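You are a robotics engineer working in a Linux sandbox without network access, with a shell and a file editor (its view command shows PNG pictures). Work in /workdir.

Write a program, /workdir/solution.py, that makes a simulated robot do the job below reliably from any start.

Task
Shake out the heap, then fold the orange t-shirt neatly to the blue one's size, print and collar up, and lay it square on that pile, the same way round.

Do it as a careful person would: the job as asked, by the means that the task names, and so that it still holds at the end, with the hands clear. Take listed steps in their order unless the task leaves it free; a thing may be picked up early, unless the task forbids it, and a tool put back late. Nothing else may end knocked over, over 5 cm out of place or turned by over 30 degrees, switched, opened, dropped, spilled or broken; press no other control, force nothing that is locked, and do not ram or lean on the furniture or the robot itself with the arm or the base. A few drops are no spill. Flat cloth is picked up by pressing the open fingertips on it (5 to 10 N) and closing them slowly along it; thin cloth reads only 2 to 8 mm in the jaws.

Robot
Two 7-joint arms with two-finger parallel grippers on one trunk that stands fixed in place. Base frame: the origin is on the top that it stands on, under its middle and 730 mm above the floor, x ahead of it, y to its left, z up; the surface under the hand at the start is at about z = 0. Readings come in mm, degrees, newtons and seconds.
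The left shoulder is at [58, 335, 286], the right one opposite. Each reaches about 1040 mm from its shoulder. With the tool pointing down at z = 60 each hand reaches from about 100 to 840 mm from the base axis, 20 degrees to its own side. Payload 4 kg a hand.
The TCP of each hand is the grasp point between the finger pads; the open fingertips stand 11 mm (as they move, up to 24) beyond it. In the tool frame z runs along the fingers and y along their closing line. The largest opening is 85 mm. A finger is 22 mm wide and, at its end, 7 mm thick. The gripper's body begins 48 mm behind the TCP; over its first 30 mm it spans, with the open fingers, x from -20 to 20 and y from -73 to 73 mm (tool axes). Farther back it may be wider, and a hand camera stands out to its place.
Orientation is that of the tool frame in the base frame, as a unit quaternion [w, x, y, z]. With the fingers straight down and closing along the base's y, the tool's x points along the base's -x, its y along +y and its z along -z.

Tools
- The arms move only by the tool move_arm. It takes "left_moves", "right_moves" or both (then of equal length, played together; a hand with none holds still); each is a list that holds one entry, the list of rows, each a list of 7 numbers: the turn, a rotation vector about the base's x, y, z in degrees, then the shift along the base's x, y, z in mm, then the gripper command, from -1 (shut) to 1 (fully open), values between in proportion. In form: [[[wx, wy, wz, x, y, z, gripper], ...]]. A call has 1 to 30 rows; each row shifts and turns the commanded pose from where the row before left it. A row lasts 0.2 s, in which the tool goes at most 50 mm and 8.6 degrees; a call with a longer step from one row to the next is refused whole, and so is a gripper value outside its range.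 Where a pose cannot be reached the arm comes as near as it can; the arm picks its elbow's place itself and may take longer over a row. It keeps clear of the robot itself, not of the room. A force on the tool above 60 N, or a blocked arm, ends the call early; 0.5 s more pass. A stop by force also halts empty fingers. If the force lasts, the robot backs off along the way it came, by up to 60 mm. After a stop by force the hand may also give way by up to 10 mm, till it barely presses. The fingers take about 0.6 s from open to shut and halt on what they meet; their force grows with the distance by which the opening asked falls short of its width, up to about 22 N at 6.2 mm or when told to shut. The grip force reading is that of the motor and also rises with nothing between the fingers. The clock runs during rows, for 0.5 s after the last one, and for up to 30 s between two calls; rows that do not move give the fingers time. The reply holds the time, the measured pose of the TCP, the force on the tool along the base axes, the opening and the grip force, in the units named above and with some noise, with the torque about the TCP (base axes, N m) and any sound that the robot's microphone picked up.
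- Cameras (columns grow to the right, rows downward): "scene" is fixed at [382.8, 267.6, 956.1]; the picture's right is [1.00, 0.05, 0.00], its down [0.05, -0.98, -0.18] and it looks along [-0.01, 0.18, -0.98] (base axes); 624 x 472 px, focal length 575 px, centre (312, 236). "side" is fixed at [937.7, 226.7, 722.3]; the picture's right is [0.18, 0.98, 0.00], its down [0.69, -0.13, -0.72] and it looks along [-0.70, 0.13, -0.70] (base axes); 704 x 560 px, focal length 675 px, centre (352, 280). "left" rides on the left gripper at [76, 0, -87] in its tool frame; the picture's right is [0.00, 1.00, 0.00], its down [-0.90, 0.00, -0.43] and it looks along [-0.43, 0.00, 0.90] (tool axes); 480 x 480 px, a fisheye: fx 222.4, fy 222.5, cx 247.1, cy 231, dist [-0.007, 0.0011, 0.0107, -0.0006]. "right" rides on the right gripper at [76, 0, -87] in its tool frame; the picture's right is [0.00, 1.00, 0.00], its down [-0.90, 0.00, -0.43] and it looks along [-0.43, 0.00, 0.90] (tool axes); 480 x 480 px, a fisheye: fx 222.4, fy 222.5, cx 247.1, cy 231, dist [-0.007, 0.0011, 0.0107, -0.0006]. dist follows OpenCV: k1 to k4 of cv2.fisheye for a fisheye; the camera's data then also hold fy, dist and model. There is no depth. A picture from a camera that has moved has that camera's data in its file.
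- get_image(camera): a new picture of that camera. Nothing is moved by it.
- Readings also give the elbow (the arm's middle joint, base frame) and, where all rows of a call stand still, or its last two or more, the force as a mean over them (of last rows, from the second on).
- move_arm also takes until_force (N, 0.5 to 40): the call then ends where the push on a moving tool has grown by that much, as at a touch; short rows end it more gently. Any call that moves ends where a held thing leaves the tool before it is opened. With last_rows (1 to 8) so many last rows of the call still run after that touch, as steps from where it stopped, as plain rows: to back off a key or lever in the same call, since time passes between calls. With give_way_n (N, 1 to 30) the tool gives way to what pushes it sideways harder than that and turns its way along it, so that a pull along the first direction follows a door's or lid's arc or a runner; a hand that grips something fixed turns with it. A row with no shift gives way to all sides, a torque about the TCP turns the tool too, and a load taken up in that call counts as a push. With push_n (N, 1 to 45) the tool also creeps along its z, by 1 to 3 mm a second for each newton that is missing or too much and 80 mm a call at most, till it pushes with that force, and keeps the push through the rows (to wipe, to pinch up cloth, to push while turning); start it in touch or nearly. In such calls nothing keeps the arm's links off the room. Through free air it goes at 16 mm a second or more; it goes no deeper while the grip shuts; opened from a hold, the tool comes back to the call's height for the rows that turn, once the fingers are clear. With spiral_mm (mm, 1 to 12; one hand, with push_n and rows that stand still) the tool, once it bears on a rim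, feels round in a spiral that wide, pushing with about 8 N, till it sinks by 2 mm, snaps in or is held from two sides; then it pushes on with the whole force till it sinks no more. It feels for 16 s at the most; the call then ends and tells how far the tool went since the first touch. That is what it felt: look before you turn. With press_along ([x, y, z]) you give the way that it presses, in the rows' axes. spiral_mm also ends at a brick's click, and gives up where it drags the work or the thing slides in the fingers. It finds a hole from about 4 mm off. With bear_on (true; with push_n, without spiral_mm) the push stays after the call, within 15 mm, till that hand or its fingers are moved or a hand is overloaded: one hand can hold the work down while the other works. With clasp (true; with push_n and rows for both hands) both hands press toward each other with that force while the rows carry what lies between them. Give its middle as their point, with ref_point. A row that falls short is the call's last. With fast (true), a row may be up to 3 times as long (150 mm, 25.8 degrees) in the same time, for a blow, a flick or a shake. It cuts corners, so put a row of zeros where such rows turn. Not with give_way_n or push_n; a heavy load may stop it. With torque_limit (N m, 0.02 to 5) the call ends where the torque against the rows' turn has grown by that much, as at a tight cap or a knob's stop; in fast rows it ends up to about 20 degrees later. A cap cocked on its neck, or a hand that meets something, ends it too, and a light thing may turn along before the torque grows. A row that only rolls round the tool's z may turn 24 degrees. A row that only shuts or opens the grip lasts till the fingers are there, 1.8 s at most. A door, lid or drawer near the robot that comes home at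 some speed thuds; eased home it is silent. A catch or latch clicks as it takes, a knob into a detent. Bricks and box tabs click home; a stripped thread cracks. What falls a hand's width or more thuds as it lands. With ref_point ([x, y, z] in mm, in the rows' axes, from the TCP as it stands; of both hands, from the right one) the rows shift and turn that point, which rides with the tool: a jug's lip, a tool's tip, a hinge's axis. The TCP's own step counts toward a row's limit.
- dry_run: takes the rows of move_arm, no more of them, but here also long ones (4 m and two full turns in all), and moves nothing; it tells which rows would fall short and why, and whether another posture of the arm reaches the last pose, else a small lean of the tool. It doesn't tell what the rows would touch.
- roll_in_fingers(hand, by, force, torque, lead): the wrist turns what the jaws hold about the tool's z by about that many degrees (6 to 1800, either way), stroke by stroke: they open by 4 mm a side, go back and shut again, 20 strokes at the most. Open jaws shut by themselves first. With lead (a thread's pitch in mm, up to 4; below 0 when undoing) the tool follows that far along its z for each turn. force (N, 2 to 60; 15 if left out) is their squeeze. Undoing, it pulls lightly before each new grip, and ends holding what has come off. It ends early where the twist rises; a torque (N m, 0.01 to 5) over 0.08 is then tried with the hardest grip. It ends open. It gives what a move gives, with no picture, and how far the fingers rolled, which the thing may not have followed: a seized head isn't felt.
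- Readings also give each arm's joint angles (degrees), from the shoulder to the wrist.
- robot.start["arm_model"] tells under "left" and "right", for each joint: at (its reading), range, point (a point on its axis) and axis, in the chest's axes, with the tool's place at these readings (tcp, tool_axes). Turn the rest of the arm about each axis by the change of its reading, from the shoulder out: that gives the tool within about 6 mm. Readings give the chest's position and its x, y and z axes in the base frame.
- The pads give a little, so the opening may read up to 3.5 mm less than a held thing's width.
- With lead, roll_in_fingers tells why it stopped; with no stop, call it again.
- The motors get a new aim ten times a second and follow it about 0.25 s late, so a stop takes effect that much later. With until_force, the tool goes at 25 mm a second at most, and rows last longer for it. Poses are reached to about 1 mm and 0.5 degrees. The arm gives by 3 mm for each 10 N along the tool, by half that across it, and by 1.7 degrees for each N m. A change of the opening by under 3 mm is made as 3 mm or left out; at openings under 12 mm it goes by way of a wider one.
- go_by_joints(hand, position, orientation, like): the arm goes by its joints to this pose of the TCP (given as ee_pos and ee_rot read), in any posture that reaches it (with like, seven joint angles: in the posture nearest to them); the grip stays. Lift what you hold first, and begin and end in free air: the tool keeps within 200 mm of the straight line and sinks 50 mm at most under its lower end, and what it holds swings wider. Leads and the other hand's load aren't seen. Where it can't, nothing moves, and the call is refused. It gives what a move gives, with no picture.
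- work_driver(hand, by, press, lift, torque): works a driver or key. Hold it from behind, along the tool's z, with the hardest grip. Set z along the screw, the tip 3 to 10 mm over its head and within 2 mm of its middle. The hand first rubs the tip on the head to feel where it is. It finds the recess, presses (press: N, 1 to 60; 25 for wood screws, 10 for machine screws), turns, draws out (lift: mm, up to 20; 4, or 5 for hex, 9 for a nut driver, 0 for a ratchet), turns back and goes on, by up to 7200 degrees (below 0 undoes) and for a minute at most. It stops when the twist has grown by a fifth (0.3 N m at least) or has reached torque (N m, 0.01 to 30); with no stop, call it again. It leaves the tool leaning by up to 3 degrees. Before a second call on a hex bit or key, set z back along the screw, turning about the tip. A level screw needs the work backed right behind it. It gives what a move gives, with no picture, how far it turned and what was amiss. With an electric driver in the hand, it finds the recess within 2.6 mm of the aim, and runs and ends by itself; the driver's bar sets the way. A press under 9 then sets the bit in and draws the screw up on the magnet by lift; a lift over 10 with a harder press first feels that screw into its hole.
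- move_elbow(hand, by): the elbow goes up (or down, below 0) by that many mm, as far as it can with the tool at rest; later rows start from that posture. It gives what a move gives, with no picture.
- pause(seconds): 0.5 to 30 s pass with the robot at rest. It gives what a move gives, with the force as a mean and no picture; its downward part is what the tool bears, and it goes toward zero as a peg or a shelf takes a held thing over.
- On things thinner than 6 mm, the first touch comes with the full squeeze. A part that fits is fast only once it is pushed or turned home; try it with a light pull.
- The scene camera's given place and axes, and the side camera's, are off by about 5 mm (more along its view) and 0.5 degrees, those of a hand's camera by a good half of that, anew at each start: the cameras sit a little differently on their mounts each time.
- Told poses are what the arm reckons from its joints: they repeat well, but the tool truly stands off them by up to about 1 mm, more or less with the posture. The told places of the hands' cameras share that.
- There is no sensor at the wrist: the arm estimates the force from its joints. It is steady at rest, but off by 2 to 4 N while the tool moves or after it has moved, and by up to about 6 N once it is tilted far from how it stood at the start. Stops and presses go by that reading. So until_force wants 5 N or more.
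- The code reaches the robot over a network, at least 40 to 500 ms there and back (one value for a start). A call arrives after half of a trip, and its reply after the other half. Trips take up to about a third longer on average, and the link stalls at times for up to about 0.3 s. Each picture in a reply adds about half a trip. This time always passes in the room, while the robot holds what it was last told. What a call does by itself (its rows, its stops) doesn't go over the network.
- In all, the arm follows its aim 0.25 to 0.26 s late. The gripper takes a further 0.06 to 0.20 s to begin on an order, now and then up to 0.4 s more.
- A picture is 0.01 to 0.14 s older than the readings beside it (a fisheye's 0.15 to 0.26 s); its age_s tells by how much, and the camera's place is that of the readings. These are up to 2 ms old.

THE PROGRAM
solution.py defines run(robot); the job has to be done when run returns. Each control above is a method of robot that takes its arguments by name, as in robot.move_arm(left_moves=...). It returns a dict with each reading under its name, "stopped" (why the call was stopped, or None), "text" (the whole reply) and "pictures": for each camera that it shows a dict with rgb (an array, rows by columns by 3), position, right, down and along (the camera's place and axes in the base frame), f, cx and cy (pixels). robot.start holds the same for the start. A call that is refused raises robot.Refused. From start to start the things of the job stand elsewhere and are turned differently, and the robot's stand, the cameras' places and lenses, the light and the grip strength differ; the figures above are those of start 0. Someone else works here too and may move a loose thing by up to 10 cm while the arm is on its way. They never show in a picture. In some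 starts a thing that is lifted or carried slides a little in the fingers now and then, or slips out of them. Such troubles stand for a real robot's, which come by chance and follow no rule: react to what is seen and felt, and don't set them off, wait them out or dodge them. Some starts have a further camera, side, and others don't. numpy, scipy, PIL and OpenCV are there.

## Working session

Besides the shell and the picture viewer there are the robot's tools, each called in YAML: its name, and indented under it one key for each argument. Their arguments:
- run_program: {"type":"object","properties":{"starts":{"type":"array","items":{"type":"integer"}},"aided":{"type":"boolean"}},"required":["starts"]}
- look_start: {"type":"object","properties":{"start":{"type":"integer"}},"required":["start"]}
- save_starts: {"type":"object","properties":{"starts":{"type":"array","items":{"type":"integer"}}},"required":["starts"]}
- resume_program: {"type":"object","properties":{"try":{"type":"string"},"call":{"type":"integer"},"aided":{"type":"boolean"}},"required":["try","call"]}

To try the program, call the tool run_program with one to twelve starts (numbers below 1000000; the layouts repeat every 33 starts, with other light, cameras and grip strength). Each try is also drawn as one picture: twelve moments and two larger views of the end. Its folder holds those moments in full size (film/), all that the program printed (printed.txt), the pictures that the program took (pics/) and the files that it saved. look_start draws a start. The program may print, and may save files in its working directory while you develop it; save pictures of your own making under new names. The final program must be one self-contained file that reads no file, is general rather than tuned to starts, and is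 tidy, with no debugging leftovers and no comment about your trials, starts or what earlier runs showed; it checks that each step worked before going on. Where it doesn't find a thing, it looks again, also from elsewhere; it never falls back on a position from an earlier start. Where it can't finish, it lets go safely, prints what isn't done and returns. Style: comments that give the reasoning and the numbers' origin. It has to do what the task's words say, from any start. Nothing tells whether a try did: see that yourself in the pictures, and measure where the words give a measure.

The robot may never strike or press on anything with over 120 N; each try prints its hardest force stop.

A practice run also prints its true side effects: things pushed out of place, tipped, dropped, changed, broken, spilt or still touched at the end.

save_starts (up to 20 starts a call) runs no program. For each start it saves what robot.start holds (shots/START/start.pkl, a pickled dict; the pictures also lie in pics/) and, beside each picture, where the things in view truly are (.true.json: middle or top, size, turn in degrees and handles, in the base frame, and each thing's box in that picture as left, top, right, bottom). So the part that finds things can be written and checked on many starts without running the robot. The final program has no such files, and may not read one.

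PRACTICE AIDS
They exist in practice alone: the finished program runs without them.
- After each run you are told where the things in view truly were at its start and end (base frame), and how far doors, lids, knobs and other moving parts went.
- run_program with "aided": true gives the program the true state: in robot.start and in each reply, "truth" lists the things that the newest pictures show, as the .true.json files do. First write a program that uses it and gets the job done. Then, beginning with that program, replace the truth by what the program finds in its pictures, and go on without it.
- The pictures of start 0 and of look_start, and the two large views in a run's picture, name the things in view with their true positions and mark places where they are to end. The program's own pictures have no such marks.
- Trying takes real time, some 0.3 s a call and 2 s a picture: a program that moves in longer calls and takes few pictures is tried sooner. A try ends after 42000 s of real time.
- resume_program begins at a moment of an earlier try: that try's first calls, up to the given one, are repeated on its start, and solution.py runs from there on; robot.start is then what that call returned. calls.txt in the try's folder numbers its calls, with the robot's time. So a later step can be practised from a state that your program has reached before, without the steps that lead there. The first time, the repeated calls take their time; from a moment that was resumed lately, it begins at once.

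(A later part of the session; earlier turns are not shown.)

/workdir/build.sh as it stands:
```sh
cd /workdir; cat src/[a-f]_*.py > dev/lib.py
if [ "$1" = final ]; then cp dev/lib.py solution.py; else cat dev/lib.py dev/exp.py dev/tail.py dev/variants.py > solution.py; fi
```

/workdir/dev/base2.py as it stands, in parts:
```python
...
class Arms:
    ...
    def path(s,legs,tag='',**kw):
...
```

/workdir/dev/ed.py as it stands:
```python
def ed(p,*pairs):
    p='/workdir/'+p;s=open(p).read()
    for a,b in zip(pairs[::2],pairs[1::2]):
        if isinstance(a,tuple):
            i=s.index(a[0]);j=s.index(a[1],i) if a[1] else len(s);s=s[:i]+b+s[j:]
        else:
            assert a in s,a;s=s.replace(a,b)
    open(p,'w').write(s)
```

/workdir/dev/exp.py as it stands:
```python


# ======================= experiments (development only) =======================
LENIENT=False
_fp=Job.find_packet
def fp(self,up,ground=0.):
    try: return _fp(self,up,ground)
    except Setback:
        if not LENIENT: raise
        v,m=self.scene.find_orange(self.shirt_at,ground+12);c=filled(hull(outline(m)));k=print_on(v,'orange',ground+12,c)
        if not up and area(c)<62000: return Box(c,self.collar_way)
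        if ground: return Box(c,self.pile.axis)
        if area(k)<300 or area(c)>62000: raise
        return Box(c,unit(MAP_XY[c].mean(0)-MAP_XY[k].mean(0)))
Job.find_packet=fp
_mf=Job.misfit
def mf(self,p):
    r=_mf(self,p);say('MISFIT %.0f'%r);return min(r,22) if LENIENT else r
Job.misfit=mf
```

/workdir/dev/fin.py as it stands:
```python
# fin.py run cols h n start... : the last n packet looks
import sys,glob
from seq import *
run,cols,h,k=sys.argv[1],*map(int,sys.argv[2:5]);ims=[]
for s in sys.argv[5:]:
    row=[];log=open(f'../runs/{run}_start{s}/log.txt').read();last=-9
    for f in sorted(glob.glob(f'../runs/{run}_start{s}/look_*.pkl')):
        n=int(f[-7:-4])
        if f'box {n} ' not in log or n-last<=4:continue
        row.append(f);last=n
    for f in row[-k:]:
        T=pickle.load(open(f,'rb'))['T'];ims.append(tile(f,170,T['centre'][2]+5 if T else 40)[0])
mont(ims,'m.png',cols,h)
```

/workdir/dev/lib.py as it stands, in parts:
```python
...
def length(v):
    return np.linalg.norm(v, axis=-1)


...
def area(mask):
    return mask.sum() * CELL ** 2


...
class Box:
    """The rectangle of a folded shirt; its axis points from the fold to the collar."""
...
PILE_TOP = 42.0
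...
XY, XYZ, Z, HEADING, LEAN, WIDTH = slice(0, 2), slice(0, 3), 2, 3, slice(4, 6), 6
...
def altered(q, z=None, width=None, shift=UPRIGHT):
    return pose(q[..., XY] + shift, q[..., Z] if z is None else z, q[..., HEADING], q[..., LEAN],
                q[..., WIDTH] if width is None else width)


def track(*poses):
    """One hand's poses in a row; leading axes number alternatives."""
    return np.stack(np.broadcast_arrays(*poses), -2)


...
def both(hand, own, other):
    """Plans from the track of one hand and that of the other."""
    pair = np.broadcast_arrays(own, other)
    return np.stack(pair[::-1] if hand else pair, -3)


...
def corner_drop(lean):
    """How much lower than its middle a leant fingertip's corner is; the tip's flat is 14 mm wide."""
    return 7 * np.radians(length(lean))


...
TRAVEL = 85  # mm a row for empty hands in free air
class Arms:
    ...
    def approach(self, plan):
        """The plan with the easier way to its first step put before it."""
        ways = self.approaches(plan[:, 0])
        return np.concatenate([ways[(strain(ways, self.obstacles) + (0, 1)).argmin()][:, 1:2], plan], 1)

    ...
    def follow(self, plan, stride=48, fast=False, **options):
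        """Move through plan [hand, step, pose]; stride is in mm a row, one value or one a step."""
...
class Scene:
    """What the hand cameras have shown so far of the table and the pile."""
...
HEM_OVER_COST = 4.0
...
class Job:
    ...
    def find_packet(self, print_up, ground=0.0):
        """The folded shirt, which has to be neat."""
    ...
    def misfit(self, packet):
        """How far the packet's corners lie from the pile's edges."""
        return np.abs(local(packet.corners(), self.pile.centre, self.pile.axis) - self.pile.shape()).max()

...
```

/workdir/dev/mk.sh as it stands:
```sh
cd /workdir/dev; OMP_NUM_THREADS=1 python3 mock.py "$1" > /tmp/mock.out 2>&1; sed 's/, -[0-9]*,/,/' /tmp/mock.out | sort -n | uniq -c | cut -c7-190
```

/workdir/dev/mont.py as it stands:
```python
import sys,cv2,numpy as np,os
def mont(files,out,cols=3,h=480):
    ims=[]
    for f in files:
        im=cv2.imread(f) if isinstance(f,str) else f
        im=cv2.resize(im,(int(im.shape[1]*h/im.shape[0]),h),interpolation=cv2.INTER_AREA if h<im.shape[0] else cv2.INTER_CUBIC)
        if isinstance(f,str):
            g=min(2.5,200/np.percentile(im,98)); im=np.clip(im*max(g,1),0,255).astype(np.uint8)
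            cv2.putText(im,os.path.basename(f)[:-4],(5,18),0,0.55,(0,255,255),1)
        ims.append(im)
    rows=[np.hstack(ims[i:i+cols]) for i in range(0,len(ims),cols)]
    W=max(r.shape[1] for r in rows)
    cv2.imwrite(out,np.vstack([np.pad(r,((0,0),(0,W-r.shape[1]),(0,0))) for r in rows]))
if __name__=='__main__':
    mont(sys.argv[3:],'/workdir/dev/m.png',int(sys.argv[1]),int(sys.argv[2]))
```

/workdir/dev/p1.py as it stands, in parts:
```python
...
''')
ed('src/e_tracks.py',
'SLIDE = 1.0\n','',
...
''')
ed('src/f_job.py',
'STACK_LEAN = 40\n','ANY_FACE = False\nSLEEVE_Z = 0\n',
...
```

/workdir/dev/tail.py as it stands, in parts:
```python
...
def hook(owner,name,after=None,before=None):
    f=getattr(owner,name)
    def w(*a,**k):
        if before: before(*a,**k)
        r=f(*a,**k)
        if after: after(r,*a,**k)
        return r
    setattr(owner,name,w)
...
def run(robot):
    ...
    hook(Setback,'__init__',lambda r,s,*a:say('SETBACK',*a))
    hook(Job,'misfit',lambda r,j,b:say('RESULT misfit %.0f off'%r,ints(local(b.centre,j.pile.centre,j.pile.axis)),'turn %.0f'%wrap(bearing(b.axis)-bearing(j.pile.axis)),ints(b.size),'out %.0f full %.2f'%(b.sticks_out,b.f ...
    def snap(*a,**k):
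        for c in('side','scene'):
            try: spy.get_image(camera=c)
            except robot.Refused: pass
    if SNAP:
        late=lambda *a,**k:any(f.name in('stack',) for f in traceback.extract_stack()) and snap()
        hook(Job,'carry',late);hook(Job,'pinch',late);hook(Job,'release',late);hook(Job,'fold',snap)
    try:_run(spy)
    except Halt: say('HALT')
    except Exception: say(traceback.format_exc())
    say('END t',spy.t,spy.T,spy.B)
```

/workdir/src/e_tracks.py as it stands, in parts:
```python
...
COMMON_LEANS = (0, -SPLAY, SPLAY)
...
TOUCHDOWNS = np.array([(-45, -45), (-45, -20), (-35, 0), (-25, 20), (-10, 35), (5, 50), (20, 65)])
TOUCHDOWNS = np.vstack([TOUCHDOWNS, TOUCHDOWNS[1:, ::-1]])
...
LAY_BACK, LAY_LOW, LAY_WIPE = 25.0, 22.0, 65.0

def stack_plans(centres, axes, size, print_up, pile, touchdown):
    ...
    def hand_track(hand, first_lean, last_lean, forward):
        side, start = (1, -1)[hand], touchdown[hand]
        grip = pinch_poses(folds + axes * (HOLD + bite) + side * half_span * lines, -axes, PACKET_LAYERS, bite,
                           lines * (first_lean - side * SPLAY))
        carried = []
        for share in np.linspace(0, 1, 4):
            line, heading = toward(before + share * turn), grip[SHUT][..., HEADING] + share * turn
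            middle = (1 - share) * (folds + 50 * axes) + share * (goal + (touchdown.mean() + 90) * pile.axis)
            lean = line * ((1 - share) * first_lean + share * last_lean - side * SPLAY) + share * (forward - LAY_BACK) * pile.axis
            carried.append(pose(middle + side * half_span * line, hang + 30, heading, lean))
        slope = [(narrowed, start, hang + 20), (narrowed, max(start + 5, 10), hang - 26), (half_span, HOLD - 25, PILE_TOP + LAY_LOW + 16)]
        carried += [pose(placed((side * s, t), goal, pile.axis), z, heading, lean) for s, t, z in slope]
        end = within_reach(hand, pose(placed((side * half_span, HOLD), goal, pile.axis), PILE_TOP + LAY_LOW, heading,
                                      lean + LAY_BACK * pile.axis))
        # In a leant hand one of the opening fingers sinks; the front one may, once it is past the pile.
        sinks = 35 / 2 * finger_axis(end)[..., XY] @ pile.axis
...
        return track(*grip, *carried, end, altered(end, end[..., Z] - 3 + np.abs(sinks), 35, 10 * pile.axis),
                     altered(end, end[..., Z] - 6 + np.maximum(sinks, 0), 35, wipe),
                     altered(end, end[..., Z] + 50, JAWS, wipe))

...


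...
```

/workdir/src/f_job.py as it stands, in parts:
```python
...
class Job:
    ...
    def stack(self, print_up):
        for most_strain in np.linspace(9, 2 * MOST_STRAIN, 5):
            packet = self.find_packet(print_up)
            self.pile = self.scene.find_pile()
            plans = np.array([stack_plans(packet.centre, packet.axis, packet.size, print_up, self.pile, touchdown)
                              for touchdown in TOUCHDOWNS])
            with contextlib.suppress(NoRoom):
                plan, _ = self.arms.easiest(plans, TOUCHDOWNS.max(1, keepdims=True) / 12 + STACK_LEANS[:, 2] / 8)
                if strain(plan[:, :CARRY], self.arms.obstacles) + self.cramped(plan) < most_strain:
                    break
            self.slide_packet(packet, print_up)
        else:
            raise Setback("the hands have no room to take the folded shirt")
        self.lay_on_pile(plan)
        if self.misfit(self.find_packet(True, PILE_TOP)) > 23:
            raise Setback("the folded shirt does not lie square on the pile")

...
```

View /workdir/dev/m.png

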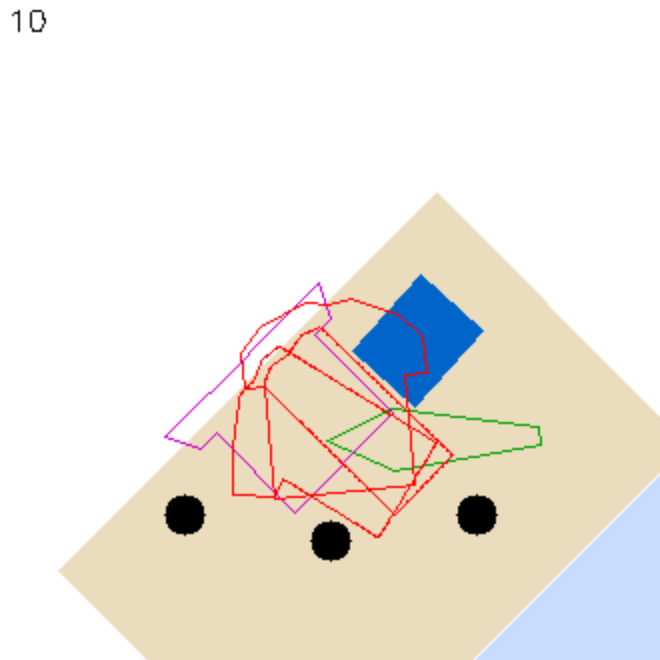

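```bash
cd /workdir && cat > /tmp/e.py <<'EOF'
import sys;sys.path.insert(0,'/workdir/dev')
from ed import ed
ed('src/e_tracks.py',
'''        return track(*grip, *carried, end, altered''','''        wipe = (30 if forward else LAY_WIPE) * pile.axis
        return track(*grip, *carried, end, altered''','35, LAY_WIPE * pile.axis)','35, wipe)','JAWS, LAY_WIPE * pile.axis)','JAWS, wipe)',
'''    return np.array([both(0, hand_track(0, *leans), hand_track(1, *leans))
                     for leans in itertools.product(COMMON_LEANS, COMMON_LEANS, (0, 30))])''',
'''    return np.array([both(0, hand_track(0, *leans), hand_track(1, *leans)) for leans in STACK_LEANS])''',
'LAY_BACK, LAY_LOW','''# The hands' lean aside at the packet and at the pile, and forward where the pile lies close to an arm's column.
STACK_LEANS = np.array(list(itertools.product(COMMON_LEANS, COMMON_LEANS, (0, 30))))
LAY_BACK, LAY_LOW''')
ed('src/f_job.py','(TOUCHDOWNS.max(1, keepdims=True) + 45) / 12)','TOUCHDOWNS.max(1, keepdims=True) / 12 + STACK_LEANS[:, 2] / 8)')
ed('dev/tail.py',"hook(Job,'carry',late);","hook(Job,'carry',late);hook(Job,'pinch',late);")
EOF
python3 /tmp/e.py && sh build.sh && time sh dev/mk.sh "[28,60,0,39]"; cat /tmp/mock/000_start60/log.txt | grep -v "#" | tail -22 | cut -c1-150
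```

```text
1 0 (45, 465, 760) t176 cpu49 lay_b:5/15 stack-:NO114 slide:0/14 stack[0,0]:3/-1 OK
1 28 (45, 365, 753) t189 cpu54 lay_b:4/43 fold_:3/8 make_:1/2 fold[3]:9/9* stack-:NO351 slide:0/26 stack[0,1]:9/9 OK
1 39 (-45, 365, 875) t199 cpu67 lay_b:1/13 lay_b:5/11 fold[11]:6/10 stack-:NO343 slide:0/9 stack[0,0]:5/1 OK
1 60 (45, 465, 854) t200 cpu63 lay_b:5/14 lay_b:2/10 fold[7]:4/8 stack-:NO88 slide:0/6 stack[5,4]:5/10 OK
75 slide.touch_down [7] t 160.9 real 58 | [400,490] z384.3 F[0,0,0] w45.0 | [426,205] z65.7 F[0,0,0] w85.0 
76 slide.touch_down [10] t 163.7 real 58 | [400,490] z384.3 F[0,0,0] w45.0 | [426,205] z17.7 F[0,0,7] w85.0 
77 slide_packet.slide [11] t 166.7 real 58 | [400,490] z384.3 F[0,0,0] w45.0 | [399,76] z144.3 F[0,0,0] w85.0 
plan look [0,9] 0/1
78 find_orange.look [6] t 168.7 real 58 | [338,121] z403.0 F[0,0,0] w45.0 | [286,-84] z385.2 F[0,0,0] w45.0 
box 80 [398,73] 42 [184,221] out 0 full 0.99
plan look [2,10] 0/1
81 find_pile.look [6] t 171.3 real 59 | [420,500] z429.9 F[0,0,0] w45.0 | [348,281] z386.8 F[0,0,0] w45.0 
plan stack [5,4] 5/10
   why Rlean 5@7.0 arms 3@1.0
84 pinch.touch_down [13] t 175.3 real 62 | [406,180] z67.1 F[0,0,0] w75.0 | [506,68] z67.1 F[0,0,0] w75.0 
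85 pinch.touch_down [10] t 178.1 real 62 | [406,180] z19.1 F[0,0,7] w75.0 | [506,68] z19.1 F[0,0,7] w75.0 
86 lay_on_pile.pinch [11] t 181.1 real 62 | [379,157] z29.3 F[0,0,7] w4 | [479,45] z29.3 F[0,0,7] w4 
87 lay_on_pile.carry [30] t 187.9 real 62 | [307,600] z253.0 F[0,0,0] w4 | [435,524] z243.3 F[0,0,0] w4 
88 lay_on_pile.carry [17] t 192.1 real 62 | [298,584] z88.3 F[0,0,0] w4 | [424,500] z78.8 F[0,0,0] w4 
89 lay_on_pile.release [13] t 195.5 real 62 | [268,526] z138.3 F[0,0,0] w45.0 | [393,442] z128.8 F[0,0,0] w45.0 
plan look [3,0] 2/3
90 find_orange.look [16] t 199.5 real 62 | [382,637] z429.2 F[0,0,0] w45.0 | [346,494] z394.7 F[0,0,0] w45.0 
box 92 [376,582] -118 [188,225] out 1 full 0.99
MISFIT 7
RESULT misfit 7 off [0,2] turn -0 [188,225] out 1 full 0.99
END t 199.5 None None
real	2m10.813s
user	3m48.203s
sys	0m3.342s
```

```bash
cd /workdir && cat >> dev/exp.py <<'EOF'
STROKE=False
_lp=Job.lay_on_pile
def lp(self,plan):
    self.last_plan=plan;_lp(self,plan)
Job.lay_on_pile=lp
_st=Job.stack
def stack(self,up):
    _st(self,up)
    if STROKE:
        a,q,x=self.arms,self.last_plan[:,-4],self.pile.axis;w=length((self.last_plan[0,-1]-q[0])[XY]);f=lambda t,z:altered(q,PILE_TOP+z+corner_drop(q[:,LEAN])*.7,10,t*x)
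        a.follow(a.approach(track(f(-30,70))),TRAVEL,fast=True);a.follow(track(f(-30,15)),10);a.follow(track(f(w/3,12)),10);a.follow(track(f(w,9),f(w,60)),(10,30))
        self.misfit(self.find_packet(True,PILE_TOP))
Job.stack=stack
EOF
python3 - <<'EOF'
import sys;sys.path.insert(0,'/workdir/dev')
from ed import ed
ed('dev/exp.py',('def fp(','Job.find_packet=fp'),'''_fo=Scene.find_orange
def find_orange(self,*a):
    self.last=_fo(self,*a);return self.last
Scene.find_orange=find_orange
def fp(self,up,ground=0.):
    try: return _fp(self,up,ground)
    except Setback:
        v,m=self.scene.last
        if not LENIENT or area(m)>62000 and not ground: raise
        return Box(m,self.pile.axis if ground else self.collar_way)
''')
EOF
echo "VARIANTS={};CAP=400;SNAP=False;STROKE=True" > dev/variants.py && sh build.sh && sh dev/mk.sh "[9,27]"; tail -5 /tmp/mock/000_start27/log.txt | cut -c1-150
cat > dev/variants.py <<'EOF'
LENIENT=True;CAP=10000;SNAP=True;STROKE=True
def _v(b,l,w,h): return dict(LAY_BACK=b,LAY_LOW=l,LAY_WIPE=w,HEM_OVER_COST=h)
VARIANTS={159:_v(25,22,65,2),166:_v(25,22,65,4),143:_v(25,22,65,4),145:_v(25,19,65,2),160:_v(25,22,65,2),137:_v(25,22,65,8),
139:_v(0,22,65,8),141:_v(25,32,65,8),147:_v(0,19,65,8),149:_v(0,22,65,-6),154:_v(25,30,65,-6),156:_v(25,22,65,2)}
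EOF
sh build.sh && cp -r src dev/src_011 && python3 -c "import solution"
```

```text
1 9 (0, 415, 806) t186 cpu42 stack-:NO78 slide:0/6 stack[0,0]:5/1 OK
1 27 (45, 465, 854) t191 cpu43 lay_b:5/14 fold_:3/8 stack-:NO94 slide:0/14 stack[4,0]:5/8 OK
    #q [0,0,0,0,0,0,0] [0,0,0,0,0,0,-7]
box 89 [376,582] -118 [187,225] out 1 full 0.99
MISFIT 8
RESULT misfit 8 off [0,2] turn 0 [187,225] out 1 full 0.99
END t 190.9 None None
```

run_program:
  starts: [159,166,143,145,160,137,139,141,147,149,154,156]
  aided: true

```text
start 159: the program ran to its end; ended at 529 s after 162 calls; force stops 0; side effects: none; picture: runs/011_start159/film.png
truly, at the start (base frame, mm): orange t-shirt middle [601.0, 377.0, 32.0], its own corners (two of the hem, then the upper outer ends) [[641.0, 425.0, 1.0], [603.0, 386.0, 2.0], [504.0, 424.0, 1.0], [689.0, 366.0, 1.0]], the middle of its top edge [529.0, 321.0, 4.0], 20% lying open; folded blue t-shirt middle [377.0, 584.0, 31.0], turned 152.0 degrees; folded green t-shirt middle [373.0, 585.0, 10.0], turned 149.0 degrees
truly, at the end (base frame, mm): orange t-shirt middle [321.0, 143.0, 5.0], its own corners (two of the hem, then the upper outer ends) [[436.0, -101.0, 5.0], [144.0, 6.0, 4.0], [194.0, 270.0, 1.0], [515.0, 183.0, 1.0]], the middle of its top edge [358.0, 335.0, 2.0], 89% lying open; linen napkin middle [686.0, -236.0, 131.0], its own corners [[690.0, -5.0, 132.0], [472.0, -216.0, 134.0], [677.0, -446.0, 131.0], [896.0, -234.0, 131.0]], 100% lying open

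start 166: the program ran to its end; ended at 623 s after 213 calls; force stops 0; side effects: wt tee is still touched; picture: runs/011_start166/film.png
truly, at the start (base frame, mm): orange t-shirt middle [483.0, 505.0, 32.0], its own corners (two of the hem, then the upper outer ends) [[516.0, 557.0, 1.0], [483.0, 514.0, 2.0], [381.0, 539.0, 1.0], [572.0, 504.0, 1.0]], the middle of its top edge [418.0, 440.0, 4.0], 20% lying open; folded blue t-shirt middle [283.0, 642.0, 31.0], turned 136.0 degrees; folded green t-shirt middle [277.0, 648.0, 10.0], turned 133.0 degrees; linen napkin middle [615.0, -165.0, 131.0], its own corners [[619.0, 66.0, 132.0], [401.0, -146.0, 134.0], [606.0, -375.0, 131.0], [825.0, -163.0, 131.0]], 100% lying open
truly, at the end (base frame, mm): orange t-shirt middle [311.0, 661.0, 60.0], its own corners (two of the hem, then the upper outer ends) [[277.0, 616.0, 69.0], [260.0, 656.0, 49.0], [208.0, 701.0, 45.0], [345.0, 622.0, 50.0]], the middle of its top edge [253.0, 606.0, 55.0], 23% lying open; folded blue t-shirt middle [283.0, 642.0, 31.0], turned 136.0 degrees; folded green t-shirt middle [277.0, 648.0, 10.0], turned 133.0 degrees

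start 143: the program ran to its end; ended at 435 s after 155 calls; force stops 0; side effects: none; picture: runs/011_start143/film.png
truly, at the start (base frame, mm): orange t-shirt middle [647.0, 357.0, 32.0], its own corners (two of the hem, then the upper outer ends) [[703.0, 384.0, 1.0], [652.0, 365.0, 2.0], [577.0, 439.0, 1.0], [722.0, 311.0, 1.0]], the middle of its top edge [558.0, 336.0, 4.0], 19% lying open; folded blue t-shirt middle [408.0, 550.0, 31.0], turned 144.0 degrees; folded green t-shirt middle [404.0, 551.0, 10.0], turned 141.0 degrees
truly, at the end (base frame, mm): orange t-shirt middle [412.0, 550.0, 56.0], its own corners (two of the hem, then the upper outer ends) [[371.0, 472.0, 47.0], [326.0, 484.0, 54.0], [378.0, 587.0, 54.0], [429.0, 571.0, 49.0]], the middle of its top edge [362.0, 477.0, 56.0], 25% lying open; folded blue t-shirt middle [408.0, 550.0, 31.0], turned 144.0 degrees; folded green t-shirt middle [404.0, 551.0, 10.0], turned 141.0 degrees

start 145: the program ran to its end; ended at 438 s after 152 calls; force stops 0; side effects: none; picture: runs/011_start145/film.png
truly, at the start (base frame, mm): orange t-shirt middle [401.0, 431.0, 32.0], its own corners (two of the hem, then the upper outer ends) [[418.0, 491.0, 1.0], [398.0, 440.0, 2.0], [293.0, 436.0, 1.0], [486.0, 455.0, 1.0]], the middle of its top edge [356.0, 351.0, 4.0], 20% lying open; linen napkin middle [544.0, -236.0, 131.0], its own corners [[548.0, -5.0, 132.0], [331.0, -216.0, 134.0], [535.0, -446.0, 131.0], [754.0, -234.0, 131.0]], 100% lying open; folded blue t-shirt middle [229.0, 604.0, 31.0], turned 148.0 degrees; folded green t-shirt middle [226.0, 604.0, 10.0], turned 145.0 degrees
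truly, at the end (base frame, mm): orange t-shirt middle [214.0, 582.0, 58.0], its own corners (two of the hem, then the upper outer ends) [[195.0, 525.0, 44.0], [182.0, 575.0, 47.0], [199.0, 619.0, 54.0], [187.0, 532.0, 60.0]], the middle of its top edge [161.0, 521.0, 43.0], 24% lying open; folded blue t-shirt middle [228.0, 604.0, 31.0], turned 148.0 degrees; folded green t-shirt middle [226.0, 604.0, 10.0], turned 145.0 degrees

start 160: the program ran to its end; ended at 530 s after 169 calls; force stops 0; side effects: wt tee is still touched; picture: runs/011_start160/film.png
truly, at the start (base frame, mm): orange t-shirt middle [463.0, 362.0, 32.0], its own corners (two of the hem, then the upper outer ends) [[497.0, 414.0, 1.0], [464.0, 371.0, 2.0], [361.0, 397.0, 1.0], [552.0, 361.0, 1.0]], the middle of its top edge [398.0, 298.0, 4.0], 20% lying open; linen napkin middle [544.0, -236.0, 131.0], its own corners [[548.0, -5.0, 132.0], [331.0, -216.0, 134.0], [535.0, -446.0, 131.0], [754.0, -234.0, 131.0]], 100% lying open; folded blue t-shirt middle [164.0, 519.0, 31.0], turned 106.0 degrees; folded green t-shirt middle [168.0, 525.0, 10.0], turned 103.0 degrees
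truly, at the end (base frame, mm): orange t-shirt middle [544.0, 281.0, 294.0], its own corners (two of the hem, then the upper outer ends) [[477.0, 141.0, 103.0], [595.0, 419.0, 94.0], [621.0, 469.0, 425.0], [471.0, 98.0, 426.0]], the middle of its top edge [582.0, 250.0, 314.0], 19% lying open
truly, parts that move: iron heat dial turns from 0 (shut) to 270 (open) degrees: 0 at the start, 0 to 0 on the way, 0 at the end

start 137: the program ran to its end; ended at 333 s after 133 calls; force stops 0; side effects: none; picture: runs/011_start137/film.png
truly, at the start (base frame, mm): orange t-shirt middle [585.0, -95.0, 32.0], its own corners (two of the hem, then the upper outer ends) [[647.0, -89.0, 1.0], [592.0, -90.0, 2.0], [550.0, 6.0, 1.0], [639.0, -165.0, 1.0]], the middle of its top edge [494.0, -83.0, 4.0], 19% lying open; folded blue t-shirt middle [508.0, 177.0, 31.0], turned 76.0 degrees; folded green t-shirt middle [512.0, 187.0, 10.0], turned 74.0 degrees
truly, at the end (base frame, mm): orange t-shirt middle [481.0, 187.0, 57.0], its own corners (two of the hem, then the upper outer ends) [[417.0, 192.0, 45.0], [438.0, 228.0, 62.0], [486.0, 275.0, 45.0], [468.0, 163.0, 56.0]], the middle of its top edge [413.0, 205.0, 43.0], 23% lying open; folded blue t-shirt middle [510.0, 180.0, 31.0], turned 75.0 degrees; folded green t-shirt middle [512.0, 187.0, 10.0], turned 74.0 degrees
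truly, parts that move: iron heat dial turns from 0 (shut) to 270 (open) degrees: 0 at the start, 0 to 0 on the way, 0 at the end

start 139: the program ran to its end; ended at 395 s after 138 calls; force stops 0; side effects: none; picture: runs/011_start139/film.png
truly, at the start (base frame, mm): orange t-shirt middle [432.0, -71.0, 32.0], its own corners (two of the hem, then the upper outer ends) [[489.0, -46.0, 1.0], [438.0, -63.0, 2.0], [367.0, 15.0, 1.0], [505.0, -121.0, 1.0]], the middle of its top edge [342.0, -88.0, 4.0], 19% lying open; folded blue t-shirt middle [326.0, 196.0, 31.0], turned 76.0 degrees; folded green t-shirt middle [330.0, 205.0, 10.0], turned 73.0 degrees; iron heat dial middle [515.0, -600.0, 209.0], turned to 0.0 degrees (shut 0.0, open 270.0); iron middle [530.0, -600.0, 206.0], turned -180.0 degrees
truly, at the end (base frame, mm): orange t-shirt middle [300.0, 207.0, 58.0], its own corners (two of the hem, then the upper outer ends) [[258.0, 174.0, 53.0], [268.0, 236.0, 49.0], [287.0, 263.0, 54.0], [314.0, 125.0, 52.0]], the middle of its top edge [223.0, 211.0, 43.0], 23% lying open; folded blue t-shirt middle [326.0, 196.0, 31.0], turned 76.0 degrees; folded green t-shirt middle [330.0, 205.0, 10.0], turned 73.0 degrees
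truly, parts that move: iron heat dial turns from 0 (shut) to 270 (open) degrees: 0 at the start, 0 to 0 on the way, 0 at the end; rear wheel turns from 0 (shut) to 360 (open) degrees: 0 at the start, 0 to 0 on the way, 0 at the end

start 141: the program ran to its end; ended at 561 s after 169 calls; force stops 0; side effects: wt tee is still touched; picture: runs/011_start141/film.png
truly, at the start (base frame, mm): orange t-shirt middle [564.0, -24.0, 32.0], its own corners (two of the hem, then the upper outer ends) [[626.0, -21.0, 1.0], [572.0, -19.0, 2.0], [534.0, 79.0, 1.0], [615.0, -97.0, 1.0]], the middle of its top edge [474.0, -8.0, 4.0], 19% lying open; folded blue t-shirt middle [624.0, 192.0, 31.0], turned 95.0 degrees; folded green t-shirt middle [622.0, 198.0, 10.0], turned 92.0 degrees; iron middle [730.0, -600.0, 206.0], turned -180.0 degrees; linen napkin middle [268.0, -602.0, 131.0], its own corners [[435.0, -441.0, 132.0], [131.0, -437.0, 134.0], [113.0, -744.0, 131.0], [418.0, -749.0, 131.0]], 100% lying open
truly, at the end (base frame, mm): orange t-shirt middle [306.0, -71.0, 13.0], its own corners (two of the hem, then the upper outer ends) [[261.0, -149.0, 8.0], [226.0, -90.0, 8.0], [237.0, -44.0, 5.0], [339.0, -110.0, 8.0]], the middle of its top edge [225.0, -155.0, 8.0], 26% lying open; linen napkin middle [268.0, -602.0, 131.0], its own corners [[435.0, -441.0, 132.0], [131.0, -437.0, 134.0], [113.0, -744.0, 131.0], [418.0, -749.0, 131.0]], 100% lying open
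truly, parts that move: iron heat dial turns from 0 (shut) to 270 (open) degrees: 0 at the start, 0 to 0 on the way, 0 at the end

start 147: the program ran to its end; ended at 337 s after 124 calls; force stops 0; side effects: none; picture: runs/011_start147/film.png
truly, at the start (base frame, mm): orange t-shirt middle [370.0, -421.0, 32.0], its own corners (two of the hem, then the upper outer ends) [[423.0, -454.0, 1.0], [380.0, -421.0, 2.0], [404.0, -319.0, 1.0], [371.0, -510.0, 1.0]], the middle of its top edge [305.0, -357.0, 4.0], 20% lying open; folded blue t-shirt middle [579.0, -203.0, 31.0], turned 50.0 degrees; iron heat dial middle [81.0, -859.0, 209.0], turned to 0.0 degrees (shut 0.0, open 270.0); folded green t-shirt middle [582.0, -197.0, 10.0], turned 47.0 degrees; iron middle [92.0, -870.0, 206.0], turned 135.0 degrees
truly, at the end (base frame, mm): orange t-shirt middle [543.0, -180.0, 50.0], its own corners (two of the hem, then the upper outer ends) [[484.0, -162.0, 50.0], [577.0, -66.0, 45.0], [551.0, -201.0, 46.0], [542.0, -126.0, 60.0]], the middle of its top edge [508.0, -113.0, 2.0], 30% lying open; folded blue t-shirt middle [579.0, -203.0, 31.0], turned 50.0 degrees; folded green t-shirt middle [582.0, -197.0, 10.0], turned 47.0 degrees
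truly, parts that move: iron heat dial turns from 0 (shut) to 270 (open) degrees: 0 at the start, 0 to 0 on the way, 0 at the end

start 149: the program ran to its end; ended at 358 s after 145 calls; force stops 0; side effects: none; picture: runs/011_start149/film.png
truly, at the start (base frame, mm): orange t-shirt middle [446.0, 237.0, 32.0], its own corners (two of the hem, then the upper outer ends) [[479.0, 289.0, 1.0], [446.0, 246.0, 2.0], [344.0, 271.0, 1.0], [534.0, 237.0, 1.0]], the middle of its top edge [381.0, 172.0, 4.0], 20% lying open; folded blue t-shirt middle [316.0, 461.0, 31.0], turned 142.0 degrees; folded green t-shirt middle [312.0, 462.0, 10.0], turned 140.0 degrees
truly, at the end (base frame, mm): orange t-shirt middle [306.0, 447.0, 57.0], its own corners (two of the hem, then the upper outer ends) [[280.0, 387.0, 50.0], [258.0, 384.0, 55.0], [280.0, 458.0, 51.0], [361.0, 414.0, 56.0]], the middle of its top edge [257.0, 379.0, 53.0], 24% lying open; folded blue t-shirt middle [316.0, 461.0, 31.0], turned 142.0 degrees; folded green t-shirt middle [312.0, 462.0, 10.0], turned 140.0 degrees
truly, parts that move: iron heat dial turns from 0 (shut) to 270 (open) degrees: 0 at the start, 0 to 0 on the way, 0 at the end

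start 154: the program ran to its end; ended at 336 s after 128 calls; force stops 0; side effects: none; picture: runs/011_start154/film.png
truly, at the start (base frame, mm): orange t-shirt middle [524.0, 428.0, 32.0], its own corners (two of the hem, then the upper outer ends) [[558.0, 480.0, 1.0], [524.0, 438.0, 2.0], [422.0, 463.0, 1.0], [613.0, 427.0, 1.0]], the middle of its top edge [459.0, 364.0, 4.0], 19% lying open; folded blue t-shirt middle [285.0, 554.0, 31.0], turned 128.0 degrees; folded green t-shirt middle [276.0, 566.0, 10.0], turned 125.0 degrees
truly, at the end (base frame, mm): orange t-shirt middle [255.0, 520.0, 53.0], its own corners (two of the hem, then the upper outer ends) [[198.0, 478.0, 44.0], [176.0, 492.0, 46.0], [251.0, 505.0, 60.0], [262.0, 546.0, 46.0]], the middle of its top edge [189.0, 475.0, 13.0], 25% lying open; folded blue t-shirt middle [285.0, 554.0, 31.0], turned 128.0 degrees; folded green t-shirt middle [276.0, 566.0, 10.0], turned 125.0 degrees

start 156: the program ran to its end; ended at 451 s after 143 calls; force stops 0; side effects: wt tee is still touched; picture: runs/011_start156/film.png
truly, at the start (base frame, mm): orange t-shirt middle [293.0, -495.0, 32.0], its own corners (two of the hem, then the upper outer ends) [[335.0, -541.0, 1.0], [302.0, -498.0, 2.0], [352.0, -405.0, 1.0], [270.0, -581.0, 1.0]], the middle of its top edge [247.0, -416.0, 4.0], 20% lying open; folded blue t-shirt middle [476.0, -270.0, 31.0], turned 79.0 degrees; folded green t-shirt middle [482.0, -260.0, 10.0], turned 77.0 degrees
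truly, at the end (base frame, mm): orange t-shirt middle [159.0, 4.0, 325.0], its own corners (two of the hem, then the upper outer ends) [[172.0, -62.0, 229.0], [-4.0, -162.0, 428.0], [46.0, -54.0, 158.0], [355.0, 164.0, 428.0]], the middle of its top edge [233.0, 106.0, 220.0], 27% lying open
Starting over: a move ended early (out of reach).
Starting over: a move ended early (out of reach).
```

```bash
cd /workdir; for s in 159 166 143 145 160 137 139 141 147 149 154 156; do echo "== $s"; grep -E "^(box|RESULT|SETBACK|HALT|Trace|plan (make_room|fold |stack))" runs/011_start$s/log.txt | cut -c1-100 | sed 's/ out / o/; s/ full / f/' | tr '\n' ';'; echo; done; cd dev; OMP_NUM_THREADS=1 python3 fin.py 011 6 300 3 143 145 137 139 147 149 154 166
```

```text
== 159
SETBACK the arms have no room for the next step;HALT;
== 166
box 155 [300,244] -90 [174,426] o9 f0.99;plan make_room [0,121] 6/29;box 162 [379,335] -149 [180,419] o7 f0.97;plan make_room [2,38] 0/13;box 168 [393,384] -168 [179,416] o6 f0.97;plan fold [1] 7/7;box 178 [550,413] 9 [179,234] o8 f0.92;SETBACK the arms have no room for the next step;plan stack - NO292;box 189 [386,227] 79 [178,231] o8 f0.95;SETBACK the arms have no room for the next step;plan stack - NO69;box 200 [300,141] 146 [173,242] o9 f0.94;plan stack [4,2] 8/11;HALT;
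== 143
box 106 [377,116] 69 [181,428] o4 f0.97;plan fold [9] 5/9;box 117 [413,216] 70 [178,217] o6 f0.97;SETBACK the arms have no room for the next step;plan stack - NO87;box 126 [397,77] 28 [181,217] o5 f0.97;plan stack [2,0] 6/6;SETBACK the shirt is not folded neatly;box 148 [398,536] -125 [169,174] o39 f1.03;RESULT misfit 22 off [-3,17] turn -0 [169,174] o39 f1.03;box 155 [403,541] -126 [175,209] o10 f0.97;RESULT misfit 22 off [-4,10] turn -1 [175,209] o10 f0.97;
== 145
box 100 [331,243] 58 [185,431] o4 f0.94;plan fold [9] 10/12;box 110 [394,336] 64 [181,230] o6 f0.97;SETBACK the arms have no room for the next step;plan stack - NO239;box 121 [331,158] 14 [179,230] o9 f0.97;plan stack [2,0] 6/6;SETBACK the shirt is not folded neatly;box 142 [219,594] -117 [171,189] o34 f1.04;RESULT misfit 22 off [1,11] turn 4 [171,189] o34 f1.04;box 152 [209,572] -118 [184,204] o12 f0.94;RESULT misfit 22 off [-2,35] turn 4 [184,204] o12 f0.94;
== 160
HALT;
== 137
plan make_room [0,28] 1/2;box 85 [406,-83] -30 [166,427] o8 f0.98;plan fold [2] 10/10;box 96 [275,-14] 155 [165,224] o5 f0.95;SETBACK the arms have no room for the next step;plan stack - NO43;box 105 [410,-55] 178 [164,225] o5 f0.97;plan stack [0,3] 7/7;box 126 [516,182] 167 [161,214] o8 f0.97;SETBACK the shirt is not folded neatly;box 126 [516,182] 167 [161,214] o8 f0.97;RESULT misfit 16 off [-2,-2] turn 1 [161,214] o8 f0.97;box 133 [481,188] 165 [163,198] o8 f0.98;SETBACK the shirt is not folded neatly;box 133 [481,188] 165 [163,198] o8 f0.98;RESULT misfit 22 off [-4,34] turn -2 [163,198] o8 f0.98;
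== 139
box 83 [371,-111] 1 [175,426] o7 f0.97;plan make_room [1,49] 2/17;box 90 [399,-78] 34 [175,427] o7 f0.97;plan fold [4] 10/11;box 101 [276,-157] -148 [177,232] o4 f0.92;plan stack [0,16] 10/7;box 110 [406,-76] -159 [178,230] o4 f0.93;plan stack [0,10] 5/1;box 131 [330,203] 171 [173,223] o7 f0.92;RESULT misfit 22 off [7,2] turn 4 [173,223] o7 f0.92;box 138 [299,210] -7 [167,195] o13 f0.96;SETBACK the shirt is not folded neatly;box 138 [294,211] 173 [165,202] o11 f0.94;RESULT misfit 22 off [7,39] turn 6 [165,202] o11 f0.94;
== 141
box 137 [382,-74] 26 [175,430] o12 f0.98;plan make_room [1,0] 1/8;box 143 [415,-106] 26 [175,430] o12 f0.98;plan fold [0] 5/5;box 153 [291,-167] -152 [175,225] o3 f0.95;SETBACK the arms have no room for the next step;plan stack - NO29;box 164 [301,-69] -140 [175,224] o4 f0.95;plan stack [0,0] 7/3;HALT;
== 147
plan make_room [1,11] 2/3;plan make_room [1,18] 2/9;box 72 [333,-221] 89 [193,424] o20 f0.99;plan fold [5] 10/10;box 83 [327,-365] -92 [212,228] o2 f0.94;SETBACK the arms have no room for the next step;plan stack - NO186;box 95 [313,1] 127 [213,228] o3 f0.94;plan stack [0,0] 3/-1;box 116 [587,-201] 136 [209,223] o6 f0.93;RESULT misfit 19 off [1,-5] turn -4 [209,223] o6 f0.93;box 124 [550,-175] 41 [196,220] o12 f0.94;RESULT misfit 22 off [-3,39] turn -99 [196,220] o12 f0.94;
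== 149
box 97 [367,80] -160 [183,429] o6 f0.97;plan fold [10] 8/8;box 107 [275,46] -160 [179,219] o4 f0.96;SETBACK the arms have no room for the next step;plan stack - NO63;box 117 [346,2] -28 [177,221] o5 f0.95;plan stack [0,2] 5/1;box 138 [318,470] -123 [169,208] o7 f0.98;RESULT misfit 21 off [4,-5] turn 4 [169,208] o7 f0.98;box 145 [299,438] -122 [171,211] o8 f0.94;RESULT misfit 22 off [-1,32] turn 4 [171,211] o8 f0.94;
== 154
box 79 [359,113] 54 [184,436] o6 f0.98;plan fold [9] 6/6;box 90 [422,197] 57 [193,223] o3 f0.95;SETBACK the arms have no room for the next step;plan stack - NO79;box 100 [400,78] 36 [193,223] o3 f0.95;plan stack [0,10] 4/-0;SETBACK the shirt is not folded neatly;box 121 [264,534] -145 [184,182] o32 f0.98;RESULT misfit 22 off [-5,27] turn -3 [184,182] o32 f0.98;box 128 [248,518] -149 [194,193] o8 f0.92;SETBACK the shirt is not folded neatly;box 128 [248,518] -149 [194,193] o8 f0.92;RESULT misfit 22 off [-8,50] turn -7 [194,193] o8 f0.92;
== 156
SETBACK a move ended early (out of reach);SETBACK a move ended early (out of reach);HALT;
```

View /workdir/dev/m.png

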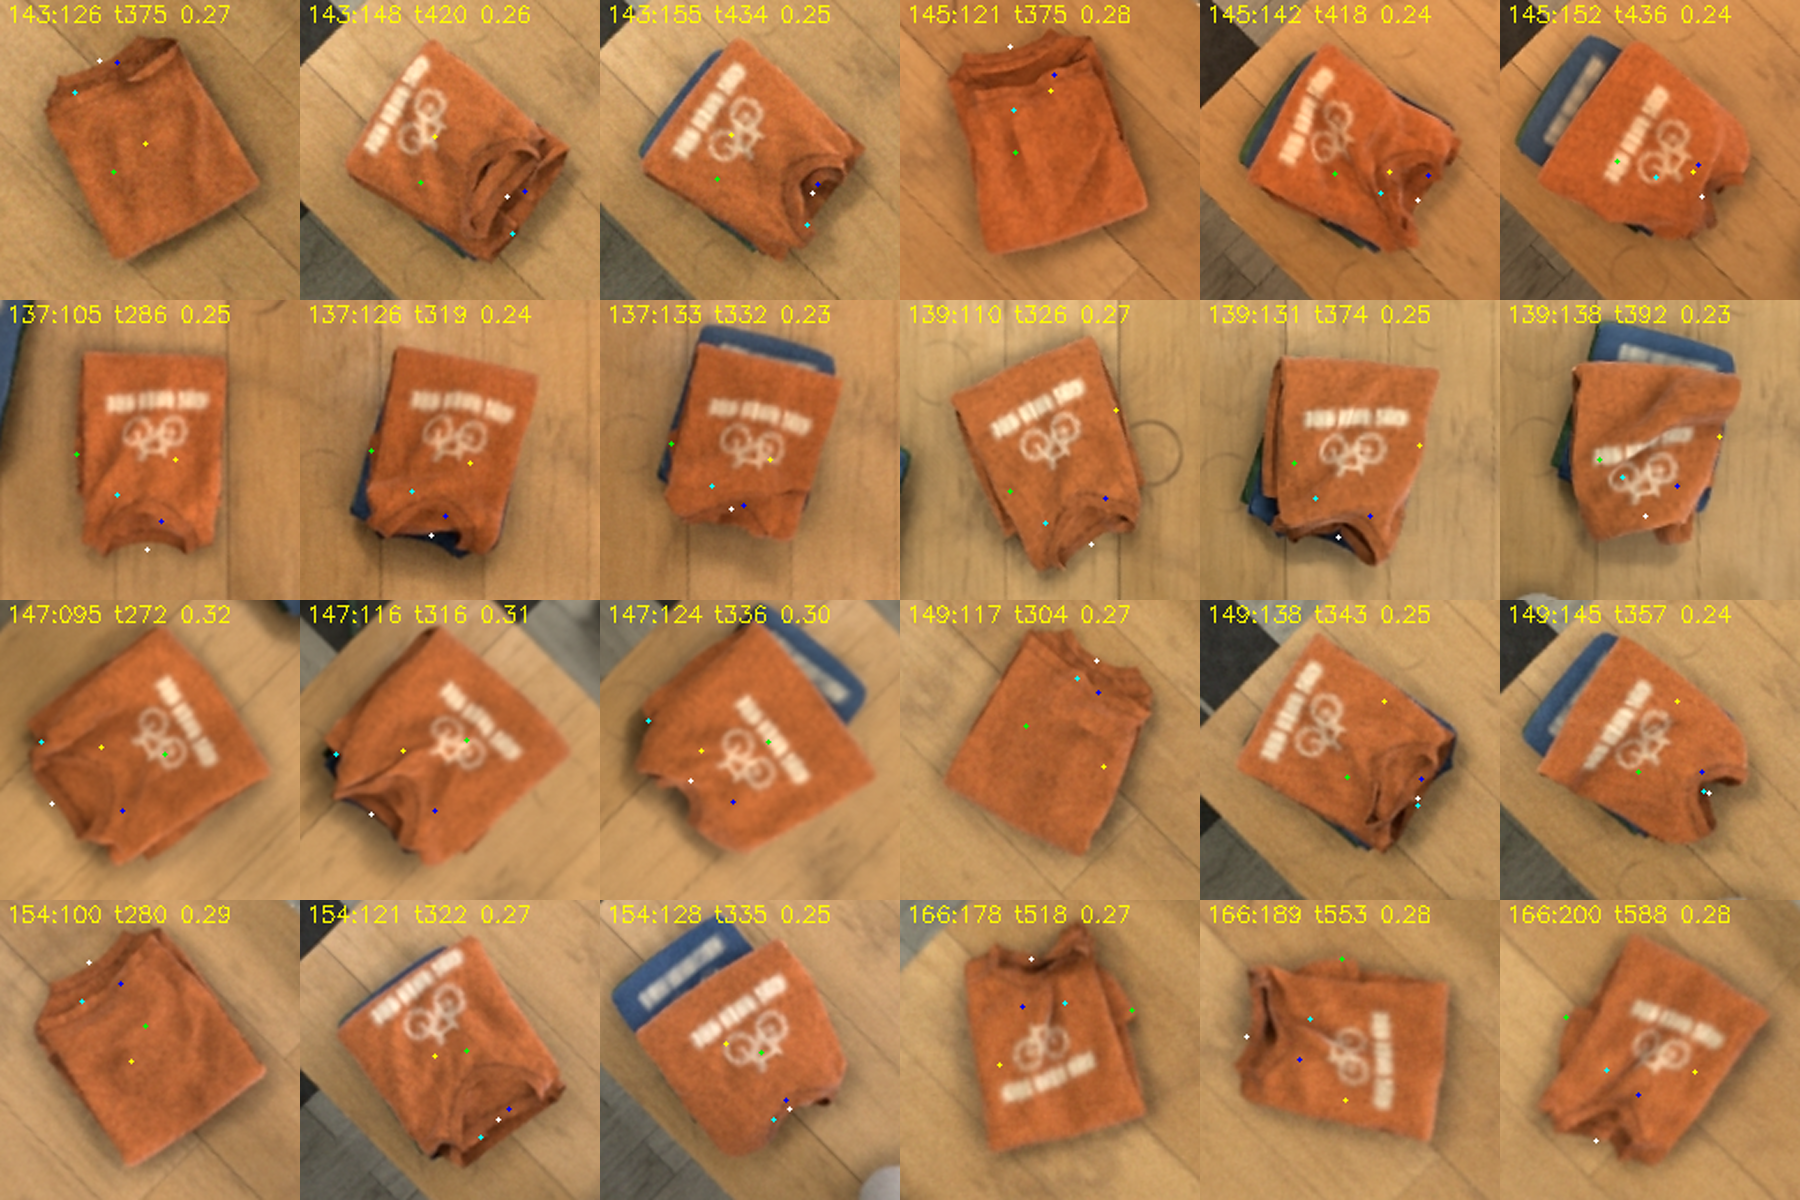

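```bash
cd /workdir/dev; C=side python3 sn2.py 011 4 280 150 "[1,2,3,4]" 143 145 149 154 137 139 147 && echo drawn
```

```text
drawn
```

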